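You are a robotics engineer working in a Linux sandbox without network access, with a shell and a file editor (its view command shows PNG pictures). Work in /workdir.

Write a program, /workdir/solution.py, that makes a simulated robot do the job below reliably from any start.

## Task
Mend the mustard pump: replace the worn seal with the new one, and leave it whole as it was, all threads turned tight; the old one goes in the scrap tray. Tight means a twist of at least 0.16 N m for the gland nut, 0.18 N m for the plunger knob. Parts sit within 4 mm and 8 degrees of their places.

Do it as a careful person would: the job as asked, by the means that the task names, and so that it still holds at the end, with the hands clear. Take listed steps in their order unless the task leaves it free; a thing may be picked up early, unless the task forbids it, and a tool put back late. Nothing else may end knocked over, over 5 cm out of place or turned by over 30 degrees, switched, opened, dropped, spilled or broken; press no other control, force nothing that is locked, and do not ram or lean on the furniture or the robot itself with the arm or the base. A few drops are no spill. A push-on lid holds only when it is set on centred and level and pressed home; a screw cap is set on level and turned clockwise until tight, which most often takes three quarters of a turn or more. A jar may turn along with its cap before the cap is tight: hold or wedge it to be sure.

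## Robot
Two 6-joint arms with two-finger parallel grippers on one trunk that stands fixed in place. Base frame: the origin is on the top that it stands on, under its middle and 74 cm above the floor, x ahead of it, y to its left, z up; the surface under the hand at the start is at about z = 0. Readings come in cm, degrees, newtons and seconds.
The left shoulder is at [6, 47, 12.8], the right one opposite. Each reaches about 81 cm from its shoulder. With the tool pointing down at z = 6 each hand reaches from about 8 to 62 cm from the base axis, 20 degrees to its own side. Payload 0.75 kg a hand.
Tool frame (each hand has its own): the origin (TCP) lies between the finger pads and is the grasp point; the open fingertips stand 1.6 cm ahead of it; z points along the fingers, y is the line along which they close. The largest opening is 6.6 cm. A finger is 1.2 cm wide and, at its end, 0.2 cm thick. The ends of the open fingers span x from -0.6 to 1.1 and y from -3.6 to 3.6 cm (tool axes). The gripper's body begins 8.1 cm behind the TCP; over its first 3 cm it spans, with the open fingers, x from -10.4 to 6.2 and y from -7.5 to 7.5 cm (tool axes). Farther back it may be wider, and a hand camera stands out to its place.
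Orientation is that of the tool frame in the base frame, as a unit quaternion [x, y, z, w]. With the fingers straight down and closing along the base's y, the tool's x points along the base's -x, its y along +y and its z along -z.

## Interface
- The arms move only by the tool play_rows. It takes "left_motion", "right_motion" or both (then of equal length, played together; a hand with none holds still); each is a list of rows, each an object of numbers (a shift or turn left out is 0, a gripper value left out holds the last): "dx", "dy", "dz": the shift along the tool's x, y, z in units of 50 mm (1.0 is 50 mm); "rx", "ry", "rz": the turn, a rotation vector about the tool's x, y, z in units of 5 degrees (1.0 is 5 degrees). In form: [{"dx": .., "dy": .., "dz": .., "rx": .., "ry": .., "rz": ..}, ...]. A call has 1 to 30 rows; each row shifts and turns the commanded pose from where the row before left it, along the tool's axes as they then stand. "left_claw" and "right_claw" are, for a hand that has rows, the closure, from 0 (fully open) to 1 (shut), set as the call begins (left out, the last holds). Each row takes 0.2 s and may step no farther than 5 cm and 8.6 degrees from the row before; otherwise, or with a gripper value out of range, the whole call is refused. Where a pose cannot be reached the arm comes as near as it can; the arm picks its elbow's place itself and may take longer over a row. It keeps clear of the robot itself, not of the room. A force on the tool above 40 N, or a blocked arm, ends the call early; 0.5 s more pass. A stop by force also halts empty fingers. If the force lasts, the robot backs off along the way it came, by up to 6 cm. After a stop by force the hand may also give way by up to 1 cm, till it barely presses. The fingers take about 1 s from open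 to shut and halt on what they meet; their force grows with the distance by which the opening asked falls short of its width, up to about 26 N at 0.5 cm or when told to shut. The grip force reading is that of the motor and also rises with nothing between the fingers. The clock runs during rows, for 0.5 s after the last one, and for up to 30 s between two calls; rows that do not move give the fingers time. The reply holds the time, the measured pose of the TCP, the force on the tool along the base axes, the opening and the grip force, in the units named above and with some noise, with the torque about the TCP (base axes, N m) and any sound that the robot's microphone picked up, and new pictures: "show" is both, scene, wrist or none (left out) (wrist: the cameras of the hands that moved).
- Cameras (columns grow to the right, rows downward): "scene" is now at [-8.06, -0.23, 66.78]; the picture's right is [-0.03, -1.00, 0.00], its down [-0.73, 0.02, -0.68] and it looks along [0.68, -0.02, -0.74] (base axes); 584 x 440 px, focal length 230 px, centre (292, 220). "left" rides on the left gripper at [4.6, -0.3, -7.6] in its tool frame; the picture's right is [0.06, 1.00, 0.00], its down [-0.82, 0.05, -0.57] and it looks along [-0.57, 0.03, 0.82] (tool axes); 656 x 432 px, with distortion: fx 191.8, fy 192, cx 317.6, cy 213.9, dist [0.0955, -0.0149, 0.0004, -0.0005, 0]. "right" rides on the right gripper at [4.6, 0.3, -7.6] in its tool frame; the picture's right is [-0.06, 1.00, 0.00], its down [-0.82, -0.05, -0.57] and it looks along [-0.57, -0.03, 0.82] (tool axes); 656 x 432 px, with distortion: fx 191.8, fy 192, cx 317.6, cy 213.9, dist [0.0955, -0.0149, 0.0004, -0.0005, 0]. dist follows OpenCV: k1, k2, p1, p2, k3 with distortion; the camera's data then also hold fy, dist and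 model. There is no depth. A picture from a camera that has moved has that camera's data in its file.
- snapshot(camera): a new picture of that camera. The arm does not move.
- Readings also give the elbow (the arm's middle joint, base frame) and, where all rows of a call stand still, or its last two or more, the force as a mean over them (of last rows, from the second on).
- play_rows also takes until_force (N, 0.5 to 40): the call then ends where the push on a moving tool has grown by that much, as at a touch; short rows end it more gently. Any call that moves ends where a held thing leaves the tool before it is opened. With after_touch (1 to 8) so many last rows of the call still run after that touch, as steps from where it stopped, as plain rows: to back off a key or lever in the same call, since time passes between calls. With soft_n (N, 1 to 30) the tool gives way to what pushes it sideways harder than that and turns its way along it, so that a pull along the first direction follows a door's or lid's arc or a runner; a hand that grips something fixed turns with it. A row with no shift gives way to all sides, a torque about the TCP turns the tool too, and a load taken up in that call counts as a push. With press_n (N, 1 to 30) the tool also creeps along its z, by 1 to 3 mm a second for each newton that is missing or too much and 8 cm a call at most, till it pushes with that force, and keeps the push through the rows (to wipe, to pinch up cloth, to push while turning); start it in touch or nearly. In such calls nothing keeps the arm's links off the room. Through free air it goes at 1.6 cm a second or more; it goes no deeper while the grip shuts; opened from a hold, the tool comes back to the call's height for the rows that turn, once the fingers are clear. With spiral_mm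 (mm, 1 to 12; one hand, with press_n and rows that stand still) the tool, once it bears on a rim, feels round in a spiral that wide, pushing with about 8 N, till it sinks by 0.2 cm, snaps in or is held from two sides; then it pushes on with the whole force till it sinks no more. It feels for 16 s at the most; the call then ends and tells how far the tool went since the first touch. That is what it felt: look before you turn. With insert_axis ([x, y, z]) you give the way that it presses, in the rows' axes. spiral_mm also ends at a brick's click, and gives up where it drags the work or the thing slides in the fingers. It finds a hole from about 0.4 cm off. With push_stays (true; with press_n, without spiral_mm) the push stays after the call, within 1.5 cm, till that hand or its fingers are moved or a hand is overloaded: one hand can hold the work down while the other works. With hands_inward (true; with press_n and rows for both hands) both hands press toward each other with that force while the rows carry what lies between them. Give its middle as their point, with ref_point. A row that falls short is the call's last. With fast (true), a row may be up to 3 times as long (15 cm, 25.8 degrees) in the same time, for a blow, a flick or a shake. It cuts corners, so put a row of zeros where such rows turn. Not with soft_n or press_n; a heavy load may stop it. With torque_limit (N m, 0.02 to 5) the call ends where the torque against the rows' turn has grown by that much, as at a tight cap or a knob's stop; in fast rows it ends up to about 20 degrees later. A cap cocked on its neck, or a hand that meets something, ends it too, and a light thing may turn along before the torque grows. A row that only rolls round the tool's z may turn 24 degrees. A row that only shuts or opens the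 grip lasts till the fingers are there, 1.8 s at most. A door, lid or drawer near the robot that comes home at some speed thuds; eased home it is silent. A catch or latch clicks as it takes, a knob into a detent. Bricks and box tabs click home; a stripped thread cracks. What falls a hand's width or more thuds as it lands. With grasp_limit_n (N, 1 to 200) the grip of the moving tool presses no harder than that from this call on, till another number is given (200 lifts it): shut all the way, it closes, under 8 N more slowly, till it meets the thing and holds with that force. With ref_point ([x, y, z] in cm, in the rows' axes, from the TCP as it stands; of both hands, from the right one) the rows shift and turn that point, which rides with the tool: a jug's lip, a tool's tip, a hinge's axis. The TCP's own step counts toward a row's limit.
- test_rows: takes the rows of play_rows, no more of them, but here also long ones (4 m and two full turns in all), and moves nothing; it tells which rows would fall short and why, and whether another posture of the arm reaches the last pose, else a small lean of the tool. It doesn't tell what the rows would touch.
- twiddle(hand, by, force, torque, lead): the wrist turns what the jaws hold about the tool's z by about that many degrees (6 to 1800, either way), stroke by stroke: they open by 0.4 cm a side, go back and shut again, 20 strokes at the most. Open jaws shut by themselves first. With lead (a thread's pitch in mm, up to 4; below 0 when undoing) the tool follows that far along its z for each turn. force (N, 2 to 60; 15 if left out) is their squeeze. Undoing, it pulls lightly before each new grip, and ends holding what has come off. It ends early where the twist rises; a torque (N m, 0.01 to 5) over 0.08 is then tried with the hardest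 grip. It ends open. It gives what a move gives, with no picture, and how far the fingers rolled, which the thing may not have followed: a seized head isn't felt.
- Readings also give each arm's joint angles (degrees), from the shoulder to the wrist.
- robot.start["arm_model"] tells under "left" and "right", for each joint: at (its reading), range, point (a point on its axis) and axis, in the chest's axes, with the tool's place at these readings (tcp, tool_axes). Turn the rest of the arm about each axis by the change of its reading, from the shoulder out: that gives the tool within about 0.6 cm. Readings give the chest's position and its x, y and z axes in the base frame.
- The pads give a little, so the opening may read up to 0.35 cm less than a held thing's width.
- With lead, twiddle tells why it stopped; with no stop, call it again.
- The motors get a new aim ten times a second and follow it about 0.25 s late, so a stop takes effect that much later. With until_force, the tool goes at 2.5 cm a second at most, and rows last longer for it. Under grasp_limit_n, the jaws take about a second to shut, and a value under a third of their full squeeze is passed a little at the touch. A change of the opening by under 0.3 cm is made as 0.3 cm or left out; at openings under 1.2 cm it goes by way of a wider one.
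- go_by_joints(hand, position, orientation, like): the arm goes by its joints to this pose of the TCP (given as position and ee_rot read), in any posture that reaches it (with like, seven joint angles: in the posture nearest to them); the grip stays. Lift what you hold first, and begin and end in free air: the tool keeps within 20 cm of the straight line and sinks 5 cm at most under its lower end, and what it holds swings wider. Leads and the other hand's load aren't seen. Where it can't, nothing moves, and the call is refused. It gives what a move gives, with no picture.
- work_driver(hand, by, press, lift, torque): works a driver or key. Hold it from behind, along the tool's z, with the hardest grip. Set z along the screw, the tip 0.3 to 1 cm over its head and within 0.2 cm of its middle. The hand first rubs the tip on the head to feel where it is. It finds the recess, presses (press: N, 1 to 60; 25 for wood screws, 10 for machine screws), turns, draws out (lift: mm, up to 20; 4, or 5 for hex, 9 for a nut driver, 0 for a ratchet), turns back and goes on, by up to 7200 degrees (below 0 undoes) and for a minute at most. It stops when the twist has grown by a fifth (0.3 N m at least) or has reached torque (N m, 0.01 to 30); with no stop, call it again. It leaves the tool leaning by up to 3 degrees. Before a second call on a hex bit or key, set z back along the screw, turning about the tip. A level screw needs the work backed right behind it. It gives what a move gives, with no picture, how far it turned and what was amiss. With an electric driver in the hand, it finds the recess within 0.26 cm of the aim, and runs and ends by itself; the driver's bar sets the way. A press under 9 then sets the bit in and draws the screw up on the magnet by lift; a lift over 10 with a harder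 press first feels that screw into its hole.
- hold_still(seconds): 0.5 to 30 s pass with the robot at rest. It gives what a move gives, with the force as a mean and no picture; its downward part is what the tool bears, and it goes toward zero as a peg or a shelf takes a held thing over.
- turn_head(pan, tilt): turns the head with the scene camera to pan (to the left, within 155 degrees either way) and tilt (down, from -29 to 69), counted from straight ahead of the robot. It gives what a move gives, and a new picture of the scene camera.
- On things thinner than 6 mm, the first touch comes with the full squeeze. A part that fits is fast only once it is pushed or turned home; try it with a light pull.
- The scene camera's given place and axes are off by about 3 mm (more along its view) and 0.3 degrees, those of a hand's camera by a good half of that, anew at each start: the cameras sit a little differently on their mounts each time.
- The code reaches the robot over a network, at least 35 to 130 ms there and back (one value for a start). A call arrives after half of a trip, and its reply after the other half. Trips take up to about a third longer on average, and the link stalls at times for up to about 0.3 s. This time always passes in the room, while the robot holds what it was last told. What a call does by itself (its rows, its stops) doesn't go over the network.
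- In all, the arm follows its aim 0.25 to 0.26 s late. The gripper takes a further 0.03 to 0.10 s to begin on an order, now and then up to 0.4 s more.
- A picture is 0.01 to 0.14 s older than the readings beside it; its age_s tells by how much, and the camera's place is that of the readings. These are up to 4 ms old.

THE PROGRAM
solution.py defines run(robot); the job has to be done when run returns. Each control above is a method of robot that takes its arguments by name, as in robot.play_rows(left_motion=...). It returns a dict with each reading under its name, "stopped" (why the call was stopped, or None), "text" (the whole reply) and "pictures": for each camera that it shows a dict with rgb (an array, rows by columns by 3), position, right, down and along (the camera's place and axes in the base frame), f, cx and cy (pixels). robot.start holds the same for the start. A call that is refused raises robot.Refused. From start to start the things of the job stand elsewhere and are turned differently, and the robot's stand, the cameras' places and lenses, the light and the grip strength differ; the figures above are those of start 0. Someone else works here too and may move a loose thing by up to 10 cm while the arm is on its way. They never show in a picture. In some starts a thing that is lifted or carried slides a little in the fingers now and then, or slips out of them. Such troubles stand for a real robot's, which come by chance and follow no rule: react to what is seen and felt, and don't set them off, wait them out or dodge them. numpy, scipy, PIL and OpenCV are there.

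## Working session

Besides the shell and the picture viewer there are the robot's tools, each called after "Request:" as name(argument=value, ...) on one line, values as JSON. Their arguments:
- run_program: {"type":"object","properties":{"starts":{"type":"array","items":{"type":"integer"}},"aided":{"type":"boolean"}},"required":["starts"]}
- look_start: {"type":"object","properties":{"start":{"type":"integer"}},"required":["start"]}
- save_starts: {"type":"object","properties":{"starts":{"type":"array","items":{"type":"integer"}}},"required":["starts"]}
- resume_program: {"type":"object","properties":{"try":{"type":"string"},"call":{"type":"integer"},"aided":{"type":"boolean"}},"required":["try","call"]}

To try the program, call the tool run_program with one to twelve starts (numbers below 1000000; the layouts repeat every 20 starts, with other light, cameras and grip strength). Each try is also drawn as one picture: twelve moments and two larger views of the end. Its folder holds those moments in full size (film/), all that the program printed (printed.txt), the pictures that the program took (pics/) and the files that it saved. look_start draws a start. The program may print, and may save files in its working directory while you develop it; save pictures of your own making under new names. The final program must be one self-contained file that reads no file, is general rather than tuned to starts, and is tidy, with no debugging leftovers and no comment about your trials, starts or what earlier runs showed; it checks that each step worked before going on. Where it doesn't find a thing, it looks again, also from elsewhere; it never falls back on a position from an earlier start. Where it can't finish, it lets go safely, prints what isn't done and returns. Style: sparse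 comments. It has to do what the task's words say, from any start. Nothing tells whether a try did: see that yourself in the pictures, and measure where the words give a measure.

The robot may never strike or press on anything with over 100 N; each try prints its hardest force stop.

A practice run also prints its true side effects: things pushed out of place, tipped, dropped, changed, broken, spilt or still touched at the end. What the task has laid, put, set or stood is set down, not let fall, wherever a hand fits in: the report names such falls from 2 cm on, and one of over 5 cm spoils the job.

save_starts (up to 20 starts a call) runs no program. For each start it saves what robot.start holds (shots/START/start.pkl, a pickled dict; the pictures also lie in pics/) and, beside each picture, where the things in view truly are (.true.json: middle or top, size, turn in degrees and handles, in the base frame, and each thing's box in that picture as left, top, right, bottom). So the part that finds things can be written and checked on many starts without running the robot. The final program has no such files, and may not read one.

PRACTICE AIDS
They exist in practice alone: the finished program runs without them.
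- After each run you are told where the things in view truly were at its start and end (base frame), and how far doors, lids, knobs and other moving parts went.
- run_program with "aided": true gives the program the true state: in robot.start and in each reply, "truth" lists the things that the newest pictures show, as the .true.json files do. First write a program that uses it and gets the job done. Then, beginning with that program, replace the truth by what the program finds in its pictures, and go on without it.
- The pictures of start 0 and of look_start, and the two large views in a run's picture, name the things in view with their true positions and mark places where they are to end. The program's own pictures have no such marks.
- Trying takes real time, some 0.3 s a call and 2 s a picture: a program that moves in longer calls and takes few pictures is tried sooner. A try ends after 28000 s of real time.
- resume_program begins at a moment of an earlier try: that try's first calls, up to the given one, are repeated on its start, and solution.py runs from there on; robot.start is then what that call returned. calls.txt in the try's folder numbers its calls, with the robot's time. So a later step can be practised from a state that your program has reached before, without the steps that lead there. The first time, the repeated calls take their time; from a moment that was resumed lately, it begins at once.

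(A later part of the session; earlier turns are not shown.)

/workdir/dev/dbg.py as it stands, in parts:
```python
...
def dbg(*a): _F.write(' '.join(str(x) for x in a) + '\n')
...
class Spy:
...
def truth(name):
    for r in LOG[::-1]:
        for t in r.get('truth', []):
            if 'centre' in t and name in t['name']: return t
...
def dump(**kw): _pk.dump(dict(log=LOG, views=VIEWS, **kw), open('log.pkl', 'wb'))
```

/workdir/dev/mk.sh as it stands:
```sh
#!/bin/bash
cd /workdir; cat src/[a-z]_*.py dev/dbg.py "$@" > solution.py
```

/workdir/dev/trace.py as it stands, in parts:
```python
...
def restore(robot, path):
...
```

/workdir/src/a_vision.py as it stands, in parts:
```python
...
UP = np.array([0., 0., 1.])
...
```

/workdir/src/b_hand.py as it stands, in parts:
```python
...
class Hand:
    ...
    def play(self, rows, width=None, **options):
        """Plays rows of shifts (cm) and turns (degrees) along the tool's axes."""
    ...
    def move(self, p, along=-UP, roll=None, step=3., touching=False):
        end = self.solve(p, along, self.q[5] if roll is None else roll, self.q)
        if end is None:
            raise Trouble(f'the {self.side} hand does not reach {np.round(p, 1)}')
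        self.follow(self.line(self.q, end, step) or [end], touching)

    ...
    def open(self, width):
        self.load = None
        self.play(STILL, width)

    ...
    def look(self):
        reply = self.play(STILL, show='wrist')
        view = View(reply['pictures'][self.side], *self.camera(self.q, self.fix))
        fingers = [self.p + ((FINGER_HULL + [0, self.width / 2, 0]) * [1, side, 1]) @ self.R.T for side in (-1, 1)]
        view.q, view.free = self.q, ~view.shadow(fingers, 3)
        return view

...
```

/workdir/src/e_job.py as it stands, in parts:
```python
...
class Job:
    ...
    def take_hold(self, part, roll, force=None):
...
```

Request:
run_program(starts=[22], aided=true)

```text
start 22: the program ran to its end; ended at 804 s after 468 calls; force stops 0; side effects: none; picture: runs/023_start22/film.png
truly, at the start (base frame, cm): new seal middle [34.2, -11.4, 0.5], turned 93.0 degrees; return spring middle [29.5, 2.0, 17.3], turned -90.0 degrees; gland nut middle [29.5, 2.0, 13.4], turned -90.0 degrees; plunger knob middle [29.5, 2.0, 20.4], turned -90.0 degrees; scrap tray top [26.5, 30.0, 0.4], turned -90.0 degrees; mustard pump middle [27.3, 2.0, 10.4], turned -90.0 degrees; peg board middle [26.5, -22.0, 0.8], turned -90.0 degrees; scrap tray middle [26.5, 30.0, 1.3], turned -90.0 degrees
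truly, at the end (base frame, cm): return spring middle [29.8, 1.8, 17.3], turned 54.0 degrees; gland nut middle [29.9, 1.6, 13.4], turned 178.0 degrees; plunger knob middle [29.9, 1.6, 20.4], turned -160.0 degrees; worn seal middle [26.1, 29.0, 0.9], turned -23.0 degrees; scrap tray top [26.6, 29.9, 0.4], turned -90.0 degrees; scrap tray middle [26.6, 29.9, 1.3], turned -90.0 degrees; peg board middle [26.5, -22.0, 0.8], turned -90.0 degrees
```

```bash
cd /workdir; cut -c1-230 runs/023_start22/dbg.txt | head -120
```

```text
> survey ()
> calibrate (right)
  cal right [ 0.22  0.06  0.21 -2.53  1.13  0.41 -0.   -0.   -0.01 -0.11 -0.01  0.01] misfit 0.038 [array([1.  , 0.75, 0.98, 1.  ]), array([1.  , 0.84, 1.  , 0.  ]), array([1.  , 1.  , 0.94, 0.79])]
> calibrate (left)
  cal left [ 0.14 -0.27  0.31  1.8   0.12  1.01 -0.02 -0.01  0.   -0.26  0.1   0.09] misfit 0.001 [array([1.  , 0.92, 0.98, 0.72]), array([0.96, 0.84, 0.97, 0.  ]), array([0., 1., 1., 1.]), array([0.  , 0.94, 1.  , 1.  ]), array([
pump [28.98  1.81  0.  ] [-1.    0.03  0.  ] seal [ 33.92 -11.92   0.5 ]
== checkpoint 0 call 20
> remove (plunger knob)
 > take_off (plunger knob)
  21 t50 open(5.53) ->  p [28.59  1.11 24.45] r 120 w 5.5 Fz 7.2 Tz -0.06
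  23 t54 see_pump(view23) -> Fit([28.94  1.82  0.01] tilt [ 0.09 -0.03] lv [10.4  11.5  19.31] share [0.99 0.88 1.  ]) [lv 19.32] T[29.5, 2.0, 20.4]/0/-90.0
  28 t60 close_on([28.98  1.81 20.32], [0. 0. 1.]) ->  [held [-0.07 -0.    0.75] [ 0. -0.]] T[29.5, 2.0, 20.4]/0/-90.0 p [29.01  1.76 21.07] r -160 w 4.0 Fz 3.0 Tz -0.02
  29 t63 stroke(-1) -> reply [held [-0.07 -0.    0.75] [ 0. -0.]] T[29.5, 2.0, 20.5]/0/-130.0 p [28.99  1.78 21.22] r 159 w 4.0 Fz 7.2 Tz -0.06
  30 t65 open(5.43) ->  p [28.95  1.81 21.23] r 159 w 5.38 Fz -7.1 Tz 0.01
  32 t69 see_pump(view32) -> Fit([28.97  1.77 -0.  ] tilt [0.01 0.03] lv [10.4  11.5  19.42] share [1.   0.86 0.77]) [lv 19.41] T[29.5, 2.0, 20.5]/0/-130.0
  37 t74 close_on([28.98  1.78 20.41], [0. 0. 1.]) ->  [held [-0.09  0.    0.64] [ 0. -0.]] T[29.5, 2.0, 20.5]/0/-130.0 p [29.06  1.73 21.05] r -160 w 4.1 Fz 8.5 Tz 0.02
  38 t78 stroke(-1) -> reply [held [-0.09  0.    0.64] [ 0. -0.]] T[29.5, 2.0, 20.6]/0/-170.0 p [29.    1.74 21.16] r 159 w 4.1 Fz -0.2 Tz -0.03
  39 t79 open(5.43) ->  p [28.98  1.78 21.17] r 159 w 5.41 Fz -6.6 Tz 0.02
  41 t83 see_pump(view41) -> Fit([28.98  1.82 -0.02] tilt [ 0.07 -0.04] lv [10.4  11.5  19.54] share [1.   0.79 0.78]) [lv 19.52] T[29.5, 2.0, 20.6]/0/-170.0
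  44 t87 close_on([29.    1.81 20.52], [0. 0. 1.]) ->  [held [0.04 0.   1.11] [0. 0.]] T[29.5, 2.0, 20.6]/0/-170.0 p [28.98  1.86 21.63] r -159 w 4.03 Fz 1.2 Tz 0.03
  45 t90 stroke(-1) -> reply [held [0.04 0.   1.11] [0. 0.]] T[29.5, 2.0, 20.7]/0/146.0 p [29.05  1.83 21.72] r 160 w 4.0 Fz -12.7 Tz -0.05
  46 t92 open(5.43) ->  p [29.    1.84 21.79] r 160 w 5.41 Fz -8.1 Tz 0.01
  48 t96 see_pump(view48) -> Fit([28.98  1.8  -0.02] tilt [0.06 0.01] lv [10.4  11.5  19.65] share [1.   0.9  0.81]) [lv 19.63] T[29.5, 2.0, 20.7]/0/146.0
  53 t101 close_on([29.    1.8  20.63], [0. 0. 1.]) ->  [held [-0.01  0.    0.67] [-0. -0.]] T[29.5, 2.0, 20.7]/0/146.0 p [29.01  1.79 21.3 ] r -160 w 4.03 Fz 5.7 Tz 0.07
  54 t104 stroke(-1) -> reply [held [-0.01  0.    0.67] [-0. -0.]] T[29.5, 2.0, 20.8]/0/106.0 p [29.01  1.79 21.42] r 159 w 4.03 Fz 3.7 Tz -0.09
  55 t106 open(5.43) ->  p [28.98  1.82 21.45] r 160 w 5.44 Fz -7.1 Tz -0.02
  57 t110 see_pump(view57) -> Fit([28.97  1.82 -0.03] tilt [ 0.05 -0.04] lv [10.4  11.5  19.76] share [1.   0.82 0.78]) [lv 19.73] T[29.5, 2.0, 20.8]/0/107.0
  60 t114 close_on([28.99  1.81 20.73], [0. 0. 1.]) ->  [held [-0.05  0.    0.85] [-0.  0.]] T[29.5, 2.0, 20.8]/0/106.0 p [29.04  1.79 21.58] r -160 w 4.1 Fz 13.2 Tz -0.03
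  61 t117 stroke(-1) -> reply [held [-0.05  0.    0.85] [-0.  0.]] T[29.5, 2.0, 20.9]/0/66.0 p [29.03  1.76 21.67] r 159 w 4.1 Fz 2.6 Tz -0.06
  62 t118 open(5.43) ->  p [29.01  1.8  21.72] r 160 w 5.41 Fz -7.9 Tz -0.01
  64 t123 see_pump(view64) -> Fit([28.97  1.78 -0.01] tilt [0.07 0.02] lv [10.4  11.5  19.87] share [1.   0.86 0.8 ]) [lv 19.86] T[29.5, 2.0, 20.9]/0/66.0
  69 t128 close_on([28.99  1.79 20.86], [0. 0. 1.]) ->  [held [0.06 0.   0.89] [-0. -0.]] T[29.5, 2.0, 20.9]/0/65.0 p [28.96  1.85 21.75] r -160 w 4.0 Fz 2.2 Tz 0.04
  70 t131 stroke(-1) -> reply [held [0.06 0.   0.89] [-0. -0.]] T[29.5, 2.0, 21.0]/0/24.0 p [29.    1.9  21.85] r 159 w 4.0 Fz 0.4 Tz -0.01
  71 t132 open(5.43) ->  p [29.05  1.93 21.94] r 160 w 5.38 Fz -5.9 Tz 0.0
  73 t136 see_pump(view73) -> Fit([28.99  1.83 -0.02] tilt [ 0.04 -0.04] lv [10.4  11.5  19.97] share [1.   0.95 0.86]) [lv 19.95] T[29.5, 2.0, 21.0]/0/24.0
  75 t139 close_on([29.01  1.82 20.95], [0. 0. 1.]) ->  [held [-0.03 -0.    0.47] [-1. -0.]] T[29.5, 2.0, 21.0]/0/24.0 p [29.03  1.79 21.42] r -160 w 4.1 Fz -1.0 Tz 0.02
  76 t142 stroke(-1) -> reply [held [-0.03 -0.    0.47] [-1. -0.]] T[29.5, 2.0, 21.1]/0/-16.0 p [29.05  1.76 21.47] r 159 w 4.06 Fz 6.8 Tz -0.02
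  77 touch to [29.05  1.76 22.77] err [ 0.11 -0.07 -0.09] Fz -1.5
 78 t145 free_spot((left)) -> ([37.5 17.   0. ], [43.47 25.1  96.77 -1.81 58.03 12.56]) [held [-0.03 -0.    0.47] [-1. -0.]] T[29.5, 2.1, 23.4]/1/-16.0
 > set_down (left, [37.5 17.   0. ], [43.47 25.1  96.77 -1.81 58.03 12.56])
  81 t155 see_load(view81) -> True [held [-0.09  0.06  0.67] [1. 3.]] T[37.7, 17.6, 5.5]/1/-143.0
  83 touch to [37.4  16.99  1.37] err [-0.02 -0.02  0.36] Fz 6.8
  84 touch to [37.38 16.98  1.73] err [-0.02  0.02  0.  ] Fz 3.3
  85 t159 open(5.63) ->  p [37.63 17.45  1.74] r 13 w 5.54 Fz 6.8 Tz 0.04
  87 t161 examine(view87) -> True [at [37.53 17.04  0.44] [0. 0. 1.]] T[38.0, 17.5, 1.1]/0/-143.0
== checkpoint 1 call 87
> remove (spring)
 > take_off (spring)
  89 t167 open(3.59) ->  p [29.13  1.74 23.72] r 0 w 3.49 Fz -1.0 Tz 0.03
  91 t168 see_pump(view91) -> Fit([28.97  1.8   0.01] tilt [0.1  0.05] lv [10.4 11.5] share [0.94 0.91]) [lv 15.30] T[29.5, 2.0, 17.3]/0/-90.0
  96 t174 close_on([28.99  1.82 17.3 ], [0. 0. 1.]) ->  [held [ 0.12 -0.    0.92] [-1.  0.]] T[29.6, 2.1, 17.4]/0/-90.0 p [29.14  1.77 18.23] r 0 w 2.11 Fz 0.5 Tz -0.01
 97 t176 free_spot((left)) -> ([16.5 14.   0. ], [ 72.4   10.11 117.79  -1.81  52.   -78.51]) [held [ 0.12 -0.    0.92] [-1.  0.]] T[29.4, 2.0, 23.1]/1/-90.0
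 > set_down (left, [16.5 14.   0. ], [ 72.4   10.11 117.79  -1.81  52.   -78.51])
  99 t183 see_load(view99) -> True [held [0.51 0.05 1.25] [1. 0.]] T[16.5, 14.4, 5.7]/23/172.0
  101 touch to [16.03 13.78  2.87] err [-0.18  0.21  0.14] Fz 10.9
  102 touch to [15.86 13.99  3.02] err [-0.1  -0.05 -0.13] Fz 7.8
  103 t188 open(3.69) ->  p [15.83 14.02  2.69] r -79 w 3.65 Fz 3.9 Tz 0.03
  105 t190 examine(view105) -> True [at [15.23 13.67  1.68] [0. 0. 1.]] T[15.8, 13.9, 2.0]/0/174.0
== checkpoint 2 call 105
> remove (gland nut)
 > take_off (gland nut)
  107 t197 open(5.71) ->  p [29.13  1.71 23.44] r -160 w 5.76 Fz 4.6 Tz 0.03
  109 t198 see_pump(view109) -> Fit([28.94  1.82  0.06] tilt [ 0.21 -0.21] lv [10.4  11.61] share [0.86 0.65]) [lv 11.67] T[29.5, 2.0, 13.4]/0/-90.0
  112 t202 close_on([28.98  1.77 13.57], [0. 0. 1.]) ->  [held [-0.05 -0.    0.78] [0. 0.]] T[29.5, 2.0, 13.4]/0/-90.0 p [29.    1.71 14.35] r -160 w 4.19 Fz -0.1 Tz -0.01
  113 t206 stroke(-1) -> reply [held [-0.05 -0.    0.78] [0. 0.]] T[29.5, 2.0, 13.6]/0/-129.0 p [28.98  1.74 14.51] r 160 w 4.19 Fz -5.3 Tz -0.03
  114 t207 open(5.61) ->  p [28.97  1.72 14.55] r 160 w 5.6 Fz -3.6 Tz 0.0
  116 t211 see_pump(view116) -> Fit([29.    1.71 -0.05] tilt [-0.07  0.09] lv [10.4  11.95] share [0.77 0.65]) [lv 11.90] T[29.5, 2.0, 13.6]/0/-129.0
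  118 t213 close_on([28.98  1.73 13.8 ], [0. 0. 1.]) ->  [held [0.03 0.   0.59] [-0. -0.]] T[29.5, 2.0, 13.6]/0/-129.0 p [28.97  1.76 14.39] r -160 w 4.29 Fz 1.1 Tz 0.04
  119 t217 stroke(-1) -> reply [held [0.03 0.   0.59] [-0. -0.]] T[29.5, 2.0, 13.8]/0/-170.0 p [28.99  1.77 14.52] r 159 w 4.29 Fz -0.4 Tz -0.04
  120 t219 open(5.61) ->  p [28.99  1.79 14.52] r 159 w 5.6 Fz -3.1 Tz 0.0
  122 t223 see_pump(view122) -> Fit([29.02  1.74 -0.05] tilt [-0.08 -0.05] lv [10.4  12.12] share [0.85 0.7 ]) [lv 12.07] T[29.5, 2.0, 13.8]/0/-170.0
  127 t228 close_on([29.    1.73 13.97], [0. 0. 1.]) ->  [held [-0.22  0.    0.53] [ 0. -0.]] T[29.5, 2.0, 13.8]/0/-170.0 p [29.19  1.6  14.49] r -160 w 4.22 Fz 1.1 Tz 0.02
  128 t232 stroke(-1) -> reply [held [-0.22  0.    0.53] [ 0. -0.]] T[29.3, 1.8, 14.0]/0/144.0 p [28.82  1.23 14.56] r 159 w 4.19 Fz -0.4 Tz -0.05
  129 t233 open(5.61) ->  p [28.81  1.25 14.57] r 159 w 5.57 Fz -2.5 Tz 0.04
  131 t238 see_pump(view131) -> Fit([28.78  1.47 -0.04] tilt [-0.05  0.03] lv [10.4  12.28] share [0.83 0.7 ]) [lv 12.24] T[29.3, 1.7, 14.0]/0/144.0
  133 t240 close_on([28.77  1.47 14.14], [0. 0. 1.]) ->  [held [0.01 0.   0.52] [-0. -0.]] T[29.3, 1.7, 14.0]/0/144.0 p [28.78  1.5  14.66] r -160 w 4.29 Fz 1.9 Tz 0.01
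  134 t244 stroke(-1) -> reply [held [0.01 0.   0.52] [-0. -0.]] T[29.3, 1.7, 14.1]/0/103.0 p [28.79  1.5  14.83] r 159 w 4.29 Fz 4.0 Tz -0.04
  135 t244 open(5.61) ->  p [28.68  1.44 14.78] r 159 w 5.57 Fz -4.1 Tz -0.03
  137 t249 see_pump(view137) -> Fit([28.81  1.42 -0.02] tilt [-0.17  0.12] lv [10.4  12.46] share [0.89 0.68]) [lv 12.44] T[29.3, 1.7, 14.1]/0/103.0
  139 t251 close_on([28.77  1.45 14.34], [0. 0. 1.]) ->  [held [0.02 0.   0.68] [-0.  0.]] T[29.3, 1.7, 14.1]/0/103.0 p [28.79  1.5  15.02] r -160 w 4.29 Fz -1.9 Tz 0.03
  140 t255 stroke(-1) -> reply [held [0.02 0.   0.68] [-0.  0.]] T[29.3, 1.7, 14.3]/0/62.0 p [28.81  1.52 15.2 ] r 159 w 4.29 Fz 0.5 Tz -0.01
  141 t256 open(5.61) ->  p [28.78  1.48 15.35] r 159 w 5.6 Fz -3.0 Tz -0.01
  143 t260 see_pump(view143) -> Fit([28.76  1.48 -0.04] tilt [ 0.14 -0.13] lv [10.4  12.68] share [0.92 0.61]) [lv 12.64] T[29.3, 1.7, 14.3]/0/62.0
  148 t265 close_on([28.8   1.44 14.54], [0. 0. 1.]) ->  [held [0.02 0.   0.52] [-0.  0.]] T[29.3, 1.7, 14.3]/0/62.0 p [28.79  1.46 15.06] r -160 w 4.19 Fz 3.3 Tz 0.05
  149 t268 stroke(-1) -> reply [held [0.02 0.   0.52] [-0.  0.]] T[29.3, 1.7, 14.5]/0/21.0 p [28.8   1.46 15.24] r 159 w 4.19 Fz 3.5 Tz -0.03
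  150 t270 open(5.61) ->  p [28.81  1.43 15.23] r 160 w 5.57 Fz 2.9 Tz 0.01
  152 t274 see_pump(view152) -> Fit([28.8   1.45 -0.04] tilt [-0.12  0.08] lv [10.4  12.83] share [0.84 0.68]) [lv 12.78] T[29.3, 1.7, 14.5]/0/21.0
  157 t279 close_on([28.77  1.47 14.68], [0. 0. 1.]) ->  [held [0.16 0.   0.38] [-1. -0.]] T[29.3, 1.7, 14.5]/0/21.0 p [28.67  1.59 15.06] r -160 w 4.29 Fz 0.9 Tz 0.02
  158 t282 stroke(-1) -> reply [held [0.16 0.   0.38] [-1. -0.]] T[29.3, 1.7, 14.6]/1/-19.0 p [28.79  1.58 15.22] r 159 w 4.29 Fz 4.2 Tz -0.02
  159 touch to [28.79  1.58 16.52] err [ 0.02  0.06 -0.29] Fz -5.7
 160 t287 free_spot((left)) -> ([46.5 15.5  0. ], [37.71 38.69 71.45 -1.81 69.76  6.8 ]) [held [0.16 0.   0.38] [-1. -0.]] T[29.3, 1.6, 23.4]/0/-19.0
 > set_down (left, [46.5 15.5  0. ], [37.71 38.69 71.45 -1.81 69.76  6.8 ])
  163 t296 see_load(view163) -> True [held [0.22 0.02 0.33] [0. 0.]] T[46.8, 16.4, 5.5]/1/-146.0
  168 touch to [46.68 15.38  1.86] err [ 0.09 -0.11  0.49] Fz 10.5
  169 touch to [46.76 15.26  2.35] err [0.02 0.1  0.05] Fz -0.2
  170 t303 open(5.81) ->  p [46.87 15.38  2.45] r 7 w 5.79 Fz -0.1 Tz 0.03
  172 t306 examine(view172) -> True [at [46.59 15.53  2.02] [0. 0. 1.]] T[47.1, 16.0, 1.9]/0/-145.0
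== checkpoint 3 call 172
> remove (bush)
 > take_off (bush)
  174 t311 open(3.93) ->  p [28.74  1.51 24.09] r -0 w 4.0 Fz -9.3 Tz -0.06
  176 t313 see_pump(view176) -> Fit([28.81  1.51  0.03] tilt [-0.06  0.12] lv [10.4] share [0.79]) [lv 13.70] T[29.3, 1.8, 14.3]/0/-86.0
  178 t316 close_on([28.8   1.53 14.3 ], [0. 0. 1.]) ->  [held [-0.02  0.    1.58] [-0. -0.]] T[29.3, 1.8, 14.4]/0/-87.0 p [28.79  1.55 15.88] r -0 w 2.43 Fz 0.3 Tz -0.02
 179 t319 free_spot((left)) -> ([28.5 17.   0. ], [ 53.01  15.37 111.63  -1.81  52.9  142.1 ]) [held [-0.02  0.    1.58] [-0. -0.]] T[29.5, 1.9, 22.3]/0/-87.0
 > set_down (left, [28.5 17.   0. ], [ 53.01  15.37 111.63  -1.81  52.9  142.1 ])
  181 t327 see_load(view181) -> True [held [-0.06  0.    1.41] [-0. -1.]] T[29.0, 17.3, 5.1]/1/66.0
  184 touch to [28.5  16.94  1.64] err [ 0.08 -0.13  0.36] Fz 9.6
  185 touch to [28.59 16.81  1.99] err [ 0.05 -0.1   0.22] Fz 0.3
  186 t332 open(4.03) ->  p [28.61 16.7   2.22] r 142 w 4.03 Fz 1.7 Tz -0.05
  188 t334 examine(view188) -> True [at [28.71 16.8   0.53] [0. 0. 1.]] T[29.2, 17.0, 0.6]/0/67.0
== checkpoint 4 call 188
> remove (worn seal)
 > take_off (worn seal)
  191 t343 see_pump(view191) -> Fit([28.77  1.47  0.04] tilt [-0.06  0.17] lv [10.4] share [0.75]) [lv 12.70] T[29.3, 1.8, 13.2]/0/-86.0
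  194 t347 close_on([28.76  1.51 13.2 ], [0. 0. 1.]) ->  [held [-0.03  0.    1.49] [-0. -0.]] T[29.3, 1.7, 13.2]/0/-86.0 p [28.71  1.52 14.69] r 0 w 2.62 Fz 4.0 Tz 0.01
== checkpoint 5 call 195
> scrap (worn seal)
 > set_down (left, [26.03 29.05  0.4 ], [ 41.77  -1.41 134.77  -1.81  46.54  40.86])
  197 t355 see_load(view197) -> True [held [-0.1   0.03  1.4 ] [-1. -0.]] T[26.2, 29.2, 5.2]/1/-23.0
  199 touch to [25.94 29.02  1.92] err [-0.14 -0.24  0.19] Fz 13.0
```

```bash
cd /workdir && cut -c1-230 runs/023_start22/dbg.txt | tail -n +121 | grep -v "open(\|close_on" | sed 's/Fit(\[[^]]*\] tilt \[[^]]*\]//; s/\[held [^T]*T/T/' | cut -c1-170
```

```text
  200 touch to [25.79 28.78  2.11] err [-0.05 -0.15  0.02] Fz 0.4
  203 t362 examine(view203) -> True [at [25.8  28.71  0.91] [0. 0. 1.]] T[26.1, 29.0, 0.9]/0/-23.0
== checkpoint 6 call 203
> install (new seal)
 > fetch (left, new seal)
  > pick (right, new seal)
   207 t374 examine(view207) -> True [at [ 34.05 -11.86   0.31] [0. 0. 1.]] T[34.2, -11.4, 0.5]/0/93.0
  211 t380 free_spot((left, right)) -> ([16.5 -8.5  0. ], [  74.62   18.74  106.69    2.54   53.23 -165.62]) T[34.5, -11.5, 4.3]/1/95.0
  > set_down (right, [16.5 -8.5  0. ], [  74.62   18.74  106.69    2.54   53.23 -165.62])
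   214 t396 see_load(view214) -> True T[16.6, -8.4, 3.7]/1/46.0
   218 touch to [16.43 -8.67  2.2 ] err [ 0.05 -0.13  0.08] Fz 13.4
   219 touch to [16.48 -8.79  2.28] err [ 0.01  0.01 -0.05] Fz 13.0
   222 t404 examine(view222) -> True [at [16.57 -8.56  0.33] [0. 0. 1.]] T[16.7, -8.4, 0.5]/0/45.0
  > pick (left, new seal)
   227 t422 examine(view227) -> True [at [15.96 -8.65  0.66] [0. 0. 1.]] T[16.7, -8.4, 0.5]/0/45.0
 > put_on (new seal)
  235 t439 see_load(view235) -> True T[28.3, 5.9, 22.8]/0/-85.0
  235 t439 see_pump(view235) ->  lv [10.4] share [0.94]) T[28.3, 5.9, 22.8]/0/-85.0
  241 touch to [28.78  1.85 21.77] err [-0.1  -0.09  0.19] Fz 7.7
  242 touch to [28.79  1.86 20.28] err [-0.06  0.1   0.73] Fz 5.6
  244 touch to [28.8   1.84 20.29] err [-0.02  0.03 -0.09] Fz -5.7
  245 touch to [28.79  1.84 18.8 ] err [ 0.01 -0.02  0.52] Fz 8.5
  247 touch to [28.8   1.85 18.8 ] err [-0.05  0.02 -0.2 ] Fz -5.3
  248 touch to [28.79  1.84 17.32] err [-0.05 -0.03 -0.57] Fz 3.7
  249 touch to [28.8   1.84 15.84] err [-0.02  0.03  0.15] Fz 3.0
  250 touch to [28.79  1.85 14.35] err [-0.01  0.    0.23] Fz 10.7
  251 touch to [28.77  1.86 14.58] err [-0.01 -0.    0.07] Fz -5.9
== checkpoint 7 call 253
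> install (bush)
 > fetch (left, bush)
  > pick (left, bush)
   255 t470 examine(view255) -> True [at [28.71 16.74  0.59] [0. 0. 1.]] T[29.2, 17.0, 0.6]/0/67.0
 > put_on (bush)
  264 t482 see_load(view264) -> True T[28.7, 5.9, 22.6]/0/77.0
  264 t482 see_pump(view264) ->  lv [10.4] share [0.94]) T[28.7, 5.9, 22.6]/0/77.0
  270 touch to [28.78  1.8  21.53] err [ 0.05 -0.07 -0.27] Fz 7.0
  271 touch to [28.77  1.8  19.95] err [ 0.04 -0.05 -0.31] Fz 6.8
  272 touch to [28.77  1.81 18.36] err [ 0.01 -0.08 -0.08] Fz 5.7
  273 touch to [28.77  1.82 16.78] err [-0.01 -0.08 -0.11] Fz 4.3
  274 touch to [28.77  1.82 15.2 ] err [-0.03 -0.11  0.44] Fz 6.2
  275 touch to [28.75  1.71 15.65] err [ 0.02 -0.02  0.02] Fz -1.1
== checkpoint 8 call 277
> install (gland nut)
 > fetch (left, gland nut)
  > pick (left, gland nut)
   280 t505 examine(view280) -> True [at [46.67 15.46  2.09] [0. 0. 1.]] T[47.1, 16.0, 1.9]/0/-145.0
 > put_on (gland nut)
  289 t517 see_load(view289) -> True T[28.5, 6.1, 24.0]/1/-175.0
  289 t517 see_pump(view289) ->  lv [10.4] share [0.96]) T[28.5, 6.1, 24.0]/1/-175.0
  295 touch to [28.82  1.48 22.29] err [ 0.13 -0.07 -0.12] Fz 7.8
  296 touch to [28.82  1.5  20.81] err [ 0.09 -0.08 -0.13] Fz 6.9
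  297 touch to [28.82  1.5  19.32] err [ 0.1  -0.03 -0.16] Fz 4.5
  298 touch to [28.81  1.49 17.84] err [-0.03 -0.07 -0.04] Fz 5.0
  299 touch to [28.8   1.51 16.36] err [-0.03 -0.02  0.05] Fz 3.5
  300 touch to [28.81  1.5  14.87] err [-0.   -0.06  0.55] Fz 8.2
  301 touch to [28.81  1.44 15.43] err [ 0.01 -0.02  0.01] Fz -3.9
 > screw_on (gland nut)
  303 t534 see_pump(view303) ->  lv [10.4  12.91] share [0.89 0.83]) [lv 12.90] T[29.3, 1.8, 14.6]/0/179.0
  306 touch to [28.81  1.48 14.98] err [-0.    0.02  0.27] Fz 6.1
  307 t540 stroke(1) -> reply T[29.3, 1.8, 14.4]/0/-142.0 p [28.81  1.52 15.17] r -160 w 4.22 Fz -1.4 Tz 0.03
  310 t546 see_pump(view310) ->  lv [10.4  12.75] share [0.86 0.8 ]) [lv 12.74] T[29.3, 1.8, 14.4]/0/-142.0
  316 touch to [28.81  1.44 15.01] err [-0.    0.01  0.29] Fz 13.6
  317 t555 stroke(1) -> reply T[29.3, 1.7, 14.3]/0/-101.0 p [28.83  1.45 15.09] r -159 w 4.32 Fz 12.2 Tz 0.08
  320 t561 see_pump(view320) ->  lv [10.4  12.57] share [0.87 0.76]) [lv 12.55] T[29.3, 1.7, 14.3]/0/-102.0
  326 touch to [28.78  1.57 14.98] err [ 0.   -0.    0.29] Fz 1.6
  327 t571 stroke(1) -> reply T[29.3, 1.8, 14.1]/0/-58.0 p [28.71  1.56 15.19] r -159 w 4.19 Fz -2.0 Tz 0.02
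  330 t576 see_pump(view330) ->  lv [10.4  12.36] share [0.87 0.8 ]) [lv 12.36] T[29.3, 1.8, 14.1]/0/-59.0
  334 touch to [28.81  1.41 14.43] err [ 0.01 -0.    0.29] Fz 10.6
  335 t584 stroke(1) -> reply T[29.3, 1.8, 13.9]/0/-19.0 p [28.85  1.43 14.52] r -159 w 4.22 Fz 8.2 Tz 0.07
  338 t589 see_pump(view338) ->  lv [10.4 12.2] share [0.87 0.7 ]) [lv 12.19] T[29.3, 1.8, 13.9]/0/-19.0
  344 touch to [28.78  1.61 14.28] err [0.01 0.01 0.29] Fz 2.9
  345 t599 stroke(1) -> reply T[29.3, 1.8, 13.7]/0/23.0 p [28.7   1.59 14.45] r -159 w 4.29 Fz 0.4 Tz 0.06
  348 t605 see_pump(view348) ->  lv [10.4  12.04] share [0.85 0.82]) [lv 12.02] T[29.3, 1.8, 13.7]/0/22.0
  352 touch to [28.83  1.28 14.34] err [-0.   -0.01  0.3 ] Fz -0.7
  353 t613 stroke(1) -> reply T[29.9, 1.6, 13.6]/0/64.0 p [29.47  1.23 14.47] r -160 w 4.19 Fz 0.9 Tz 0.06
  356 t618 see_pump(view356) ->  lv [10.4  11.82] share [0.88 0.74]) [lv 11.85] T[29.9, 1.6, 13.6]/0/63.0
  359 touch to [29.32  1.35 14.03] err [-0.01 -0.01  0.28] Fz 13.4
   ! 360 play_rows stopped in row 13 (left hand): the torque grew by the amount asked; the commanded pose is now the measured one stopped in row 13 (left hand): the torqu
  360 t625 stroke(1) -> reply T[29.9, 1.6, 13.4]/0/-174.0 p [29.33  1.33 14.08] r -90 w 4.26 Fz 0.4 Tz -0.22
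== checkpoint 9 call 362
> install (spring)
 > fetch (left, spring)
  > pick (left, spring)
   365 t635 examine(view365) -> True [at [15.3  13.66  1.73] [0. 0. 1.]] T[15.8, 13.9, 2.0]/0/174.0
 > put_on (spring)
  372 t652 see_load(view372) -> True T[29.6, 6.1, 24.3]/1/64.0
  372 t652 see_pump(view372) ->  lv [10.4  11.85] share [0.97 1.  ]) T[29.6, 6.1, 24.3]/1/64.0
  378 touch to [29.33  1.57 22.03] err [-0.06  0.05 -0.27] Fz 7.9
  379 touch to [29.34  1.56 20.45] err [-0.13  0.15 -0.27] Fz 6.1
  380 touch to [29.34  1.56 18.88] err [-0.15  0.22 -0.37] Fz 4.4
  381 touch to [29.33  1.56 17.3 ] err [-0.11  0.28  0.16] Fz 10.8
  382 touch to [29.22  1.84 17.46] err [ 0. -0. -0.] Fz 8.6
== checkpoint 10 call 384
> install (plunger knob)
 > fetch (left, plunger knob)
  > pick (left, plunger knob)
   387 t672 examine(view387) -> True [at [37.46 17.06  0.52] [0. 0. 1.]] T[38.0, 17.5, 1.1]/0/-143.0
 > put_on (plunger knob)
  396 t684 see_load(view396) -> True T[29.4, 5.7, 23.1]/1/-131.0
  396 t684 see_pump(view396) ->  lv [10.4  11.85] share [0.95 1.  ]) T[29.4, 5.7, 23.1]/1/-131.0
  402 touch to [29.39  1.16 21.89] err [0.25 0.04 0.62] Fz 12.9
  404 touch to [29.39  1.19 21.9 ] err [-0.03  0.01 -0.12] Fz -5.5
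  405 touch to [29.36  1.2  21.77] err [-0.   -0.   -0.01] Fz 17.2
 > screw_on (plunger knob)
  407 t698 see_pump(view407) ->  lv [10.4  11.85 20.08] share [0.9  0.64 0.85]) [lv 20.08] T[29.9, 1.6, 21.1]/0/-129.0
  413 touch to [29.35  1.4  21.64] err [0.01 0.02 0.29] Fz 9.2
  414 t707 stroke(1) -> reply T[29.9, 1.6, 21.0]/0/-88.0 p [29.34  1.42 21.87] r -160 w 4.0 Fz 2.8 Tz 0.06
  417 t713 see_pump(view417) ->  lv [10.4  11.85 19.97] share [0.96 0.73 0.85]) [lv 19.97] T[29.9, 1.6, 21.0]/0/-88.0
  420 touch to [29.37  1.33 21.53] err [-0.01 -0.02  0.3 ] Fz 4.9
  421 t719 stroke(1) -> reply T[29.9, 1.6, 20.9]/0/-50.0 p [29.39  1.34 21.62] r -159 w 4.03 Fz 14.9 Tz 0.05
  424 t725 see_pump(view424) ->  lv [10.4  11.85 19.86] share [0.93 0.71 0.86]) [lv 19.84] T[29.9, 1.6, 20.9]/0/-50.0
  428 touch to [29.35  1.39 21.55] err [0.01 0.01 0.3 ] Fz 7.6
  429 t735 stroke(1) -> reply T[29.9, 1.6, 20.8]/0/-9.0 p [29.35  1.41 21.76] r -159 w 4.1 Fz -6.2 Tz 0.06
  432 t740 see_pump(view432) ->  lv [10.4  11.85 19.76] share [0.92 0.77 0.8 ]) [lv 19.76] T[29.9, 1.6, 20.8]/0/-9.0
  438 touch to [29.33  1.4  21.74] err [-0.   -0.01  0.3 ] Fz 15.9
  439 t750 stroke(1) -> reply T[29.9, 1.6, 20.7]/0/33.0 p [29.32  1.4  21.87] r -159 w 4.0 Fz 5.1 Tz 0.02
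  442 t756 see_pump(view442) ->  lv [10.4  11.85 19.65] share [0.92 0.75 0.81]) [lv 19.63] T[29.9, 1.6, 20.7]/0/32.0
  447 touch to [29.34  1.43 21.14] err [-0.01 -0.    0.3 ] Fz 9.6
  448 t764 stroke(1) -> reply T[29.9, 1.6, 20.6]/0/72.0 p [29.33  1.42 21.31] r -159 w 4.06 Fz 10.3 Tz 0.0
  451 t771 see_pump(view451) ->  lv [10.4  11.85 19.52] share [0.93 0.64 0.85]) [lv 19.51] T[29.9, 1.6, 20.6]/0/72.0
  456 touch to [29.36  1.33 20.8 ] err [-0.    0.02  0.28] Fz 8.1
  457 t780 stroke(1) -> reply T[29.8, 1.7, 20.5]/0/114.0 p [29.32  1.46 21.08] r -159 w 4.1 Fz -8.4 Tz 0.02
  460 t785 see_pump(view460) ->  lv [10.4  11.85 19.45] share [0.93 0.79 0.81]) [lv 19.41] T[29.9, 1.6, 20.5]/0/113.0
  463 touch to [29.34  1.37 21.13] err [-0.01  0.01  0.29] Fz 14.3
   ! 464 play_rows stopped in row 14 (left hand): the torque grew by the amount asked; the commanded pose is now the measured one stopped in row 14 (left hand): the torqu
  464 t792 stroke(1) -> reply T[29.9, 1.6, 20.4]/0/-160.0 p [29.37  1.39 21.28] r -114 w 3.97 Fz -10.4 Tz -0.37
```

View /workdir/runs/023_start22/film.png

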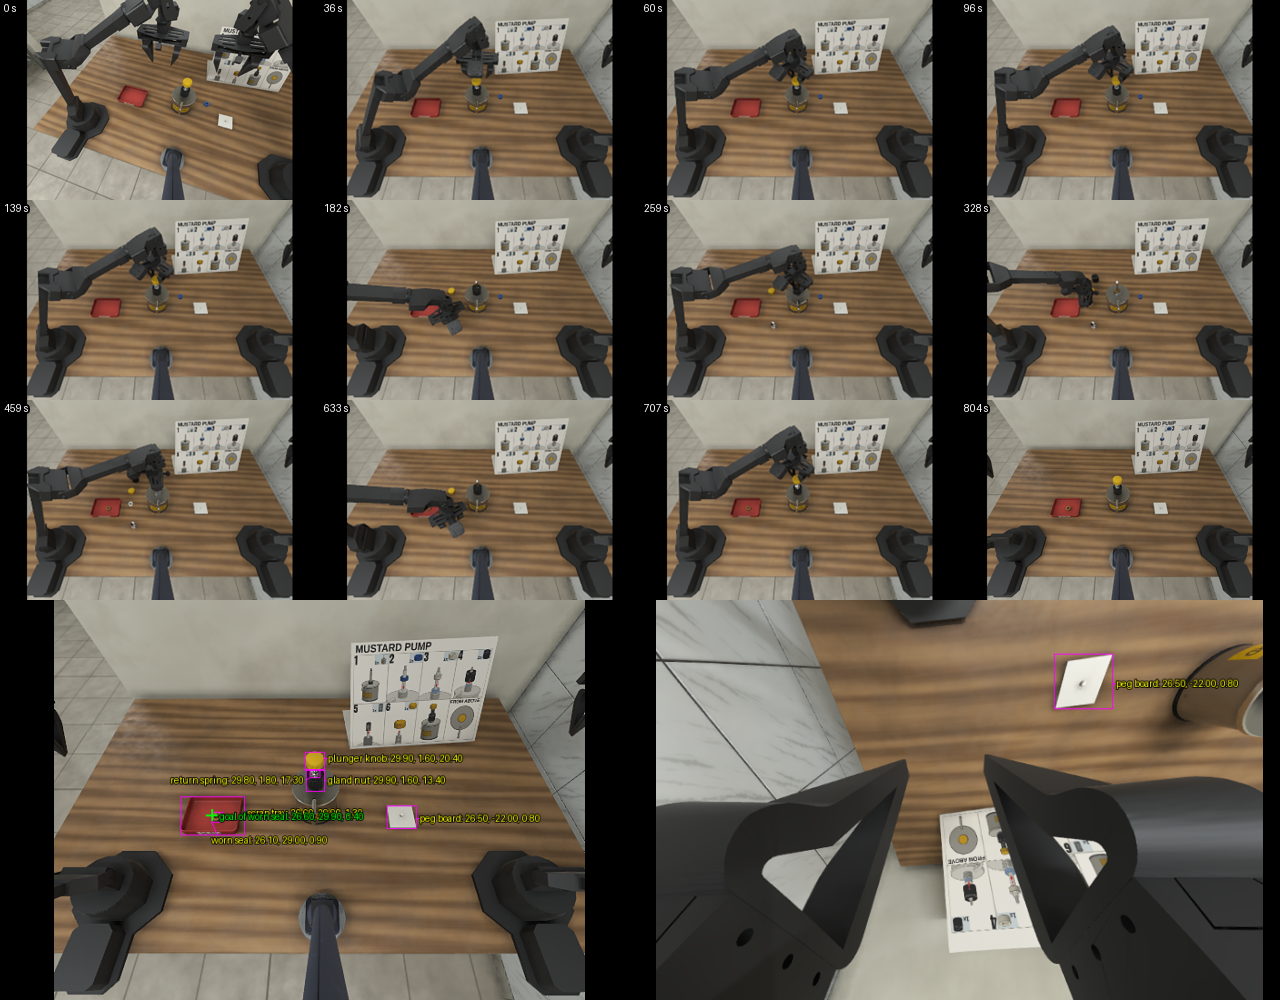

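```bash
cd /workdir && cat > dev/y2.py <<'E'
def run(robot):
    robot = Spy(robot); job = restore(robot, '/workdir/runs/023_start22/cp_9.pkl'); H = job.worker; part = job.nut
    def rep(t):
        r = H.reply; n, p = truth('gland'), truth('pump')
        dbg(t, 'roll %.1f' % H.q[5], 'Tz', r['left_torque'][2], 'Fz', r['left_force'][2], 'nut', n['yaw'], n['centre'], 'pump', p['yaw'], p['centre'], 'w', H.width)
    try:
        job.take_hold(part, 100.); H.look(); rep('grip')
        for i in range(12):
            H.play([[0, 0, 0, 0, 0, 2.]]); H.look(); rep('step')
        H.open(5.6); H.look(); rep('open')
        job.take_hold(part, 100.); H.move(H.p - 2 * UP, touching=True); H.look(); rep('press')
        for i in range(12):
            H.play([[0, 0, 0, 0, 0, 3.]]); H.look(); rep('step')
    finally: dump()
E
dev/mk.sh dev/trace.py dev/y2.py; sed -n 360,365p runs/023_start22/calls.txt | cut -c1-150
```

```text
360 624.9 s play_rows
361 626.4 s play_rows
362 628.8 s play_rows
363 633.0 s play_rows
364 634.4 s play_rows
365 635.3 s play_rows
```

Request:
resume_program(try="023_start22", call=362, aided=true)

```text
start 22: the program ran to its end; ended at 689 s after 65 calls; force stops 0; side effects: pump nut is still touched; mustard pump is still touched; picture: runs/024_start22/film.png
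truly, at the start (base frame, cm): new seal middle [34.2, -11.4, 0.5], turned 93.0 degrees; return spring middle [29.5, 2.0, 17.3], turned -90.0 degrees; gland nut middle [29.5, 2.0, 13.4], turned -90.0 degrees; plunger knob middle [29.5, 2.0, 20.4], turned -90.0 degrees; scrap tray top [26.5, 30.0, 0.4], turned -90.0 degrees; mustard pump middle [27.3, 2.0, 10.4], turned -90.0 degrees; peg board middle [26.5, -22.0, 0.8], turned -90.0 degrees; scrap tray middle [26.5, 30.0, 1.3], turned -90.0 degrees
truly, at the end (base frame, cm): guide bush middle [28.6, 0.6, 14.3], turned 55.0 degrees; return spring middle [15.8, 13.9, 2.0], turned 174.0 degrees; gland nut middle [28.6, 0.6, 13.5], turned 152.0 degrees; plunger knob middle [38.0, 17.5, 1.1], turned -143.0 degrees; worn seal middle [26.1, 29.0, 0.9], turned -23.0 degrees; scrap tray top [26.6, 29.9, 0.4], turned -90.0 degrees; mustard pump middle [26.5, 1.4, 10.4], turned -112.0 degrees; peg board middle [26.5, -22.0, 0.8], turned -90.0 degrees; scrap tray middle [26.6, 29.9, 1.3], turned -90.0 degrees
```

```bash
cd /workdir; cut -c1-230 runs/024_start22/dbg.txt
```

```text
3 t633 see_pump(view3) -> Fit([29.38  1.35  0.03] tilt [-0.16  0.06] lv [10.4  11.68] share [0.9  0.82]) [lv 11.71] T[29.9, 1.6, 13.4]/0/-174.0
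8 t639 close_on([29.34  1.36 13.61], [0. 0. 1.]) ->  [held [-0.03  0.    0.67] [-0.  0.]] T[29.9, 1.6, 13.4]/0/-174.0 p [29.32  1.34 14.29] r 100 w 4.32 Fz 4.0 Tz -0.01
grip roll 99.7 Tz 0.01 Fz 4.5 nut -174.0 [29.9, 1.6, 13.4] pump -92.0 [27.6, 1.7, 10.4] w 4.32
step roll 99.3 Tz 0.24 Fz 0.2 nut -174.0 [29.9, 1.6, 13.4] pump -92.0 [27.6, 1.7, 10.4] w 4.32
step roll 97.2 Tz 0.25 Fz 3.3 nut -176.0 [29.9, 1.6, 13.4] pump -92.0 [27.6, 1.7, 10.4] w 4.32
step roll 95.5 Tz 0.3 Fz 5.7 nut -178.0 [29.9, 1.6, 13.4] pump -92.0 [27.6, 1.7, 10.4] w 4.32
step roll 93.4 Tz 0.3 Fz 6.7 nut -180.0 [29.9, 1.6, 13.4] pump -92.0 [27.6, 1.7, 10.4] w 4.32
step roll 91.5 Tz 0.35 Fz 6.6 nut 178.0 [29.9, 1.6, 13.4] pump -92.0 [27.6, 1.7, 10.4] w 4.32
step roll 89.5 Tz 0.33 Fz 7.6 nut 177.0 [29.9, 1.6, 13.4] pump -92.0 [27.6, 1.7, 10.4] w 4.32
step roll 87.5 Tz 0.34 Fz -0.1 nut 177.0 [29.9, 1.6, 13.4] pump -92.0 [27.6, 1.7, 10.4] w 4.32
step roll 85.2 Tz 0.31 Fz 5.6 nut 177.0 [29.9, 1.6, 13.4] pump -92.0 [27.6, 1.7, 10.4] w 4.29
step roll 83.0 Tz 0.27 Fz 4.2 nut 177.0 [29.9, 1.6, 13.4] pump -92.0 [27.6, 1.7, 10.4] w 4.29
step roll 80.3 Tz 0.1 Fz 3.0 nut 177.0 [29.9, 1.6, 13.4] pump -92.0 [27.6, 1.7, 10.4] w 4.22
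step roll 78.5 Tz 0.12 Fz 3.0 nut 177.0 [29.9, 1.6, 13.4] pump -92.0 [27.6, 1.7, 10.4] w 4.22
step roll 77.1 Tz 0.21 Fz 1.3 nut 177.0 [29.9, 1.6, 13.4] pump -92.0 [27.6, 1.7, 10.4] w 4.19
34 t662 open(5.60) ->  p [29.21  1.31 14.24] r 76 w 5.6 Fz 0.7 Tz 0.0
open roll 75.6 Tz 0.01 Fz -0.6 nut 177.0 [29.9, 1.6, 13.4] pump -92.0 [27.6, 1.7, 10.4] w 5.6
37 t664 see_pump(view37) -> Fit([29.32  1.32  0.05] tilt [-0.07  0.06] lv [10.4  11.69] share [0.78 0.68]) [lv 11.74] T[29.9, 1.6, 13.4]/0/177.0
39 t667 close_on([29.3   1.33 13.64], [0. 0. 1.]) ->  [held [-0.06  0.    0.55] [ 0. -0.]] T[29.9, 1.6, 13.4]/0/177.0 p [29.27  1.28 14.19] r 100 w 4.19 Fz 2.5 Tz 0.02
40 touch to [29.27  1.28 12.19] err [-0.07 -0.05  1.29] Fz 17.5
press roll 101.2 Tz 0.16 Fz 19.8 nut 177.0 [29.9, 1.6, 13.4] pump -92.0 [27.6, 1.7, 10.4] w 4.19
step roll 99.5 Tz 0.3 Fz 13.4 nut 177.0 [29.9, 1.6, 13.4] pump -92.0 [27.6, 1.7, 10.4] w 4.19
step roll 96.8 Tz 0.35 Fz 11.5 nut 174.0 [29.9, 1.6, 13.4] pump -92.0 [27.6, 1.7, 10.4] w 4.19
step roll 93.9 Tz 0.38 Fz 10.9 nut 172.0 [29.9, 1.6, 13.4] pump -93.0 [27.7, 1.7, 10.4] w 4.19
step roll 91.4 Tz 0.47 Fz 11.6 nut 171.0 [29.9, 1.6, 13.4] pump -93.0 [27.7, 1.7, 10.4] w 4.22
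step roll 88.7 Tz 0.55 Fz 18.8 nut 171.0 [29.9, 1.6, 13.4] pump -93.0 [27.7, 1.7, 10.4] w 4.26
step roll 85.8 Tz 0.58 Fz 19.5 nut 171.0 [29.9, 1.6, 13.4] pump -93.0 [27.7, 1.7, 10.4] w 4.29
step roll 81.5 Tz 0.33 Fz 18.4 nut 167.0 [29.8, 1.4, 13.4] pump -97.0 [27.5, 1.6, 10.4] w 4.29
step roll 78.7 Tz 0.34 Fz 19.6 nut 164.0 [29.5, 1.2, 13.4] pump -100.0 [27.3, 1.5, 10.4] w 4.29
step roll 75.8 Tz 0.4 Fz 13.8 nut 161.0 [29.3, 1.0, 13.5] pump -103.0 [27.1, 1.5, 10.4] w 4.29
step roll 73.2 Tz 0.44 Fz 14.3 nut 158.0 [29.1, 0.8, 13.5] pump -106.0 [26.9, 1.4, 10.4] w 4.29
step roll 70.5 Tz 0.47 Fz 16.3 nut 155.0 [28.9, 0.7, 13.5] pump -109.0 [26.7, 1.4, 10.4] w 4.29
step roll 67.8 Tz 0.57 Fz 17.4 nut 152.0 [28.6, 0.6, 13.5] pump -112.0 [26.5, 1.4, 10.4] w 4.29
```

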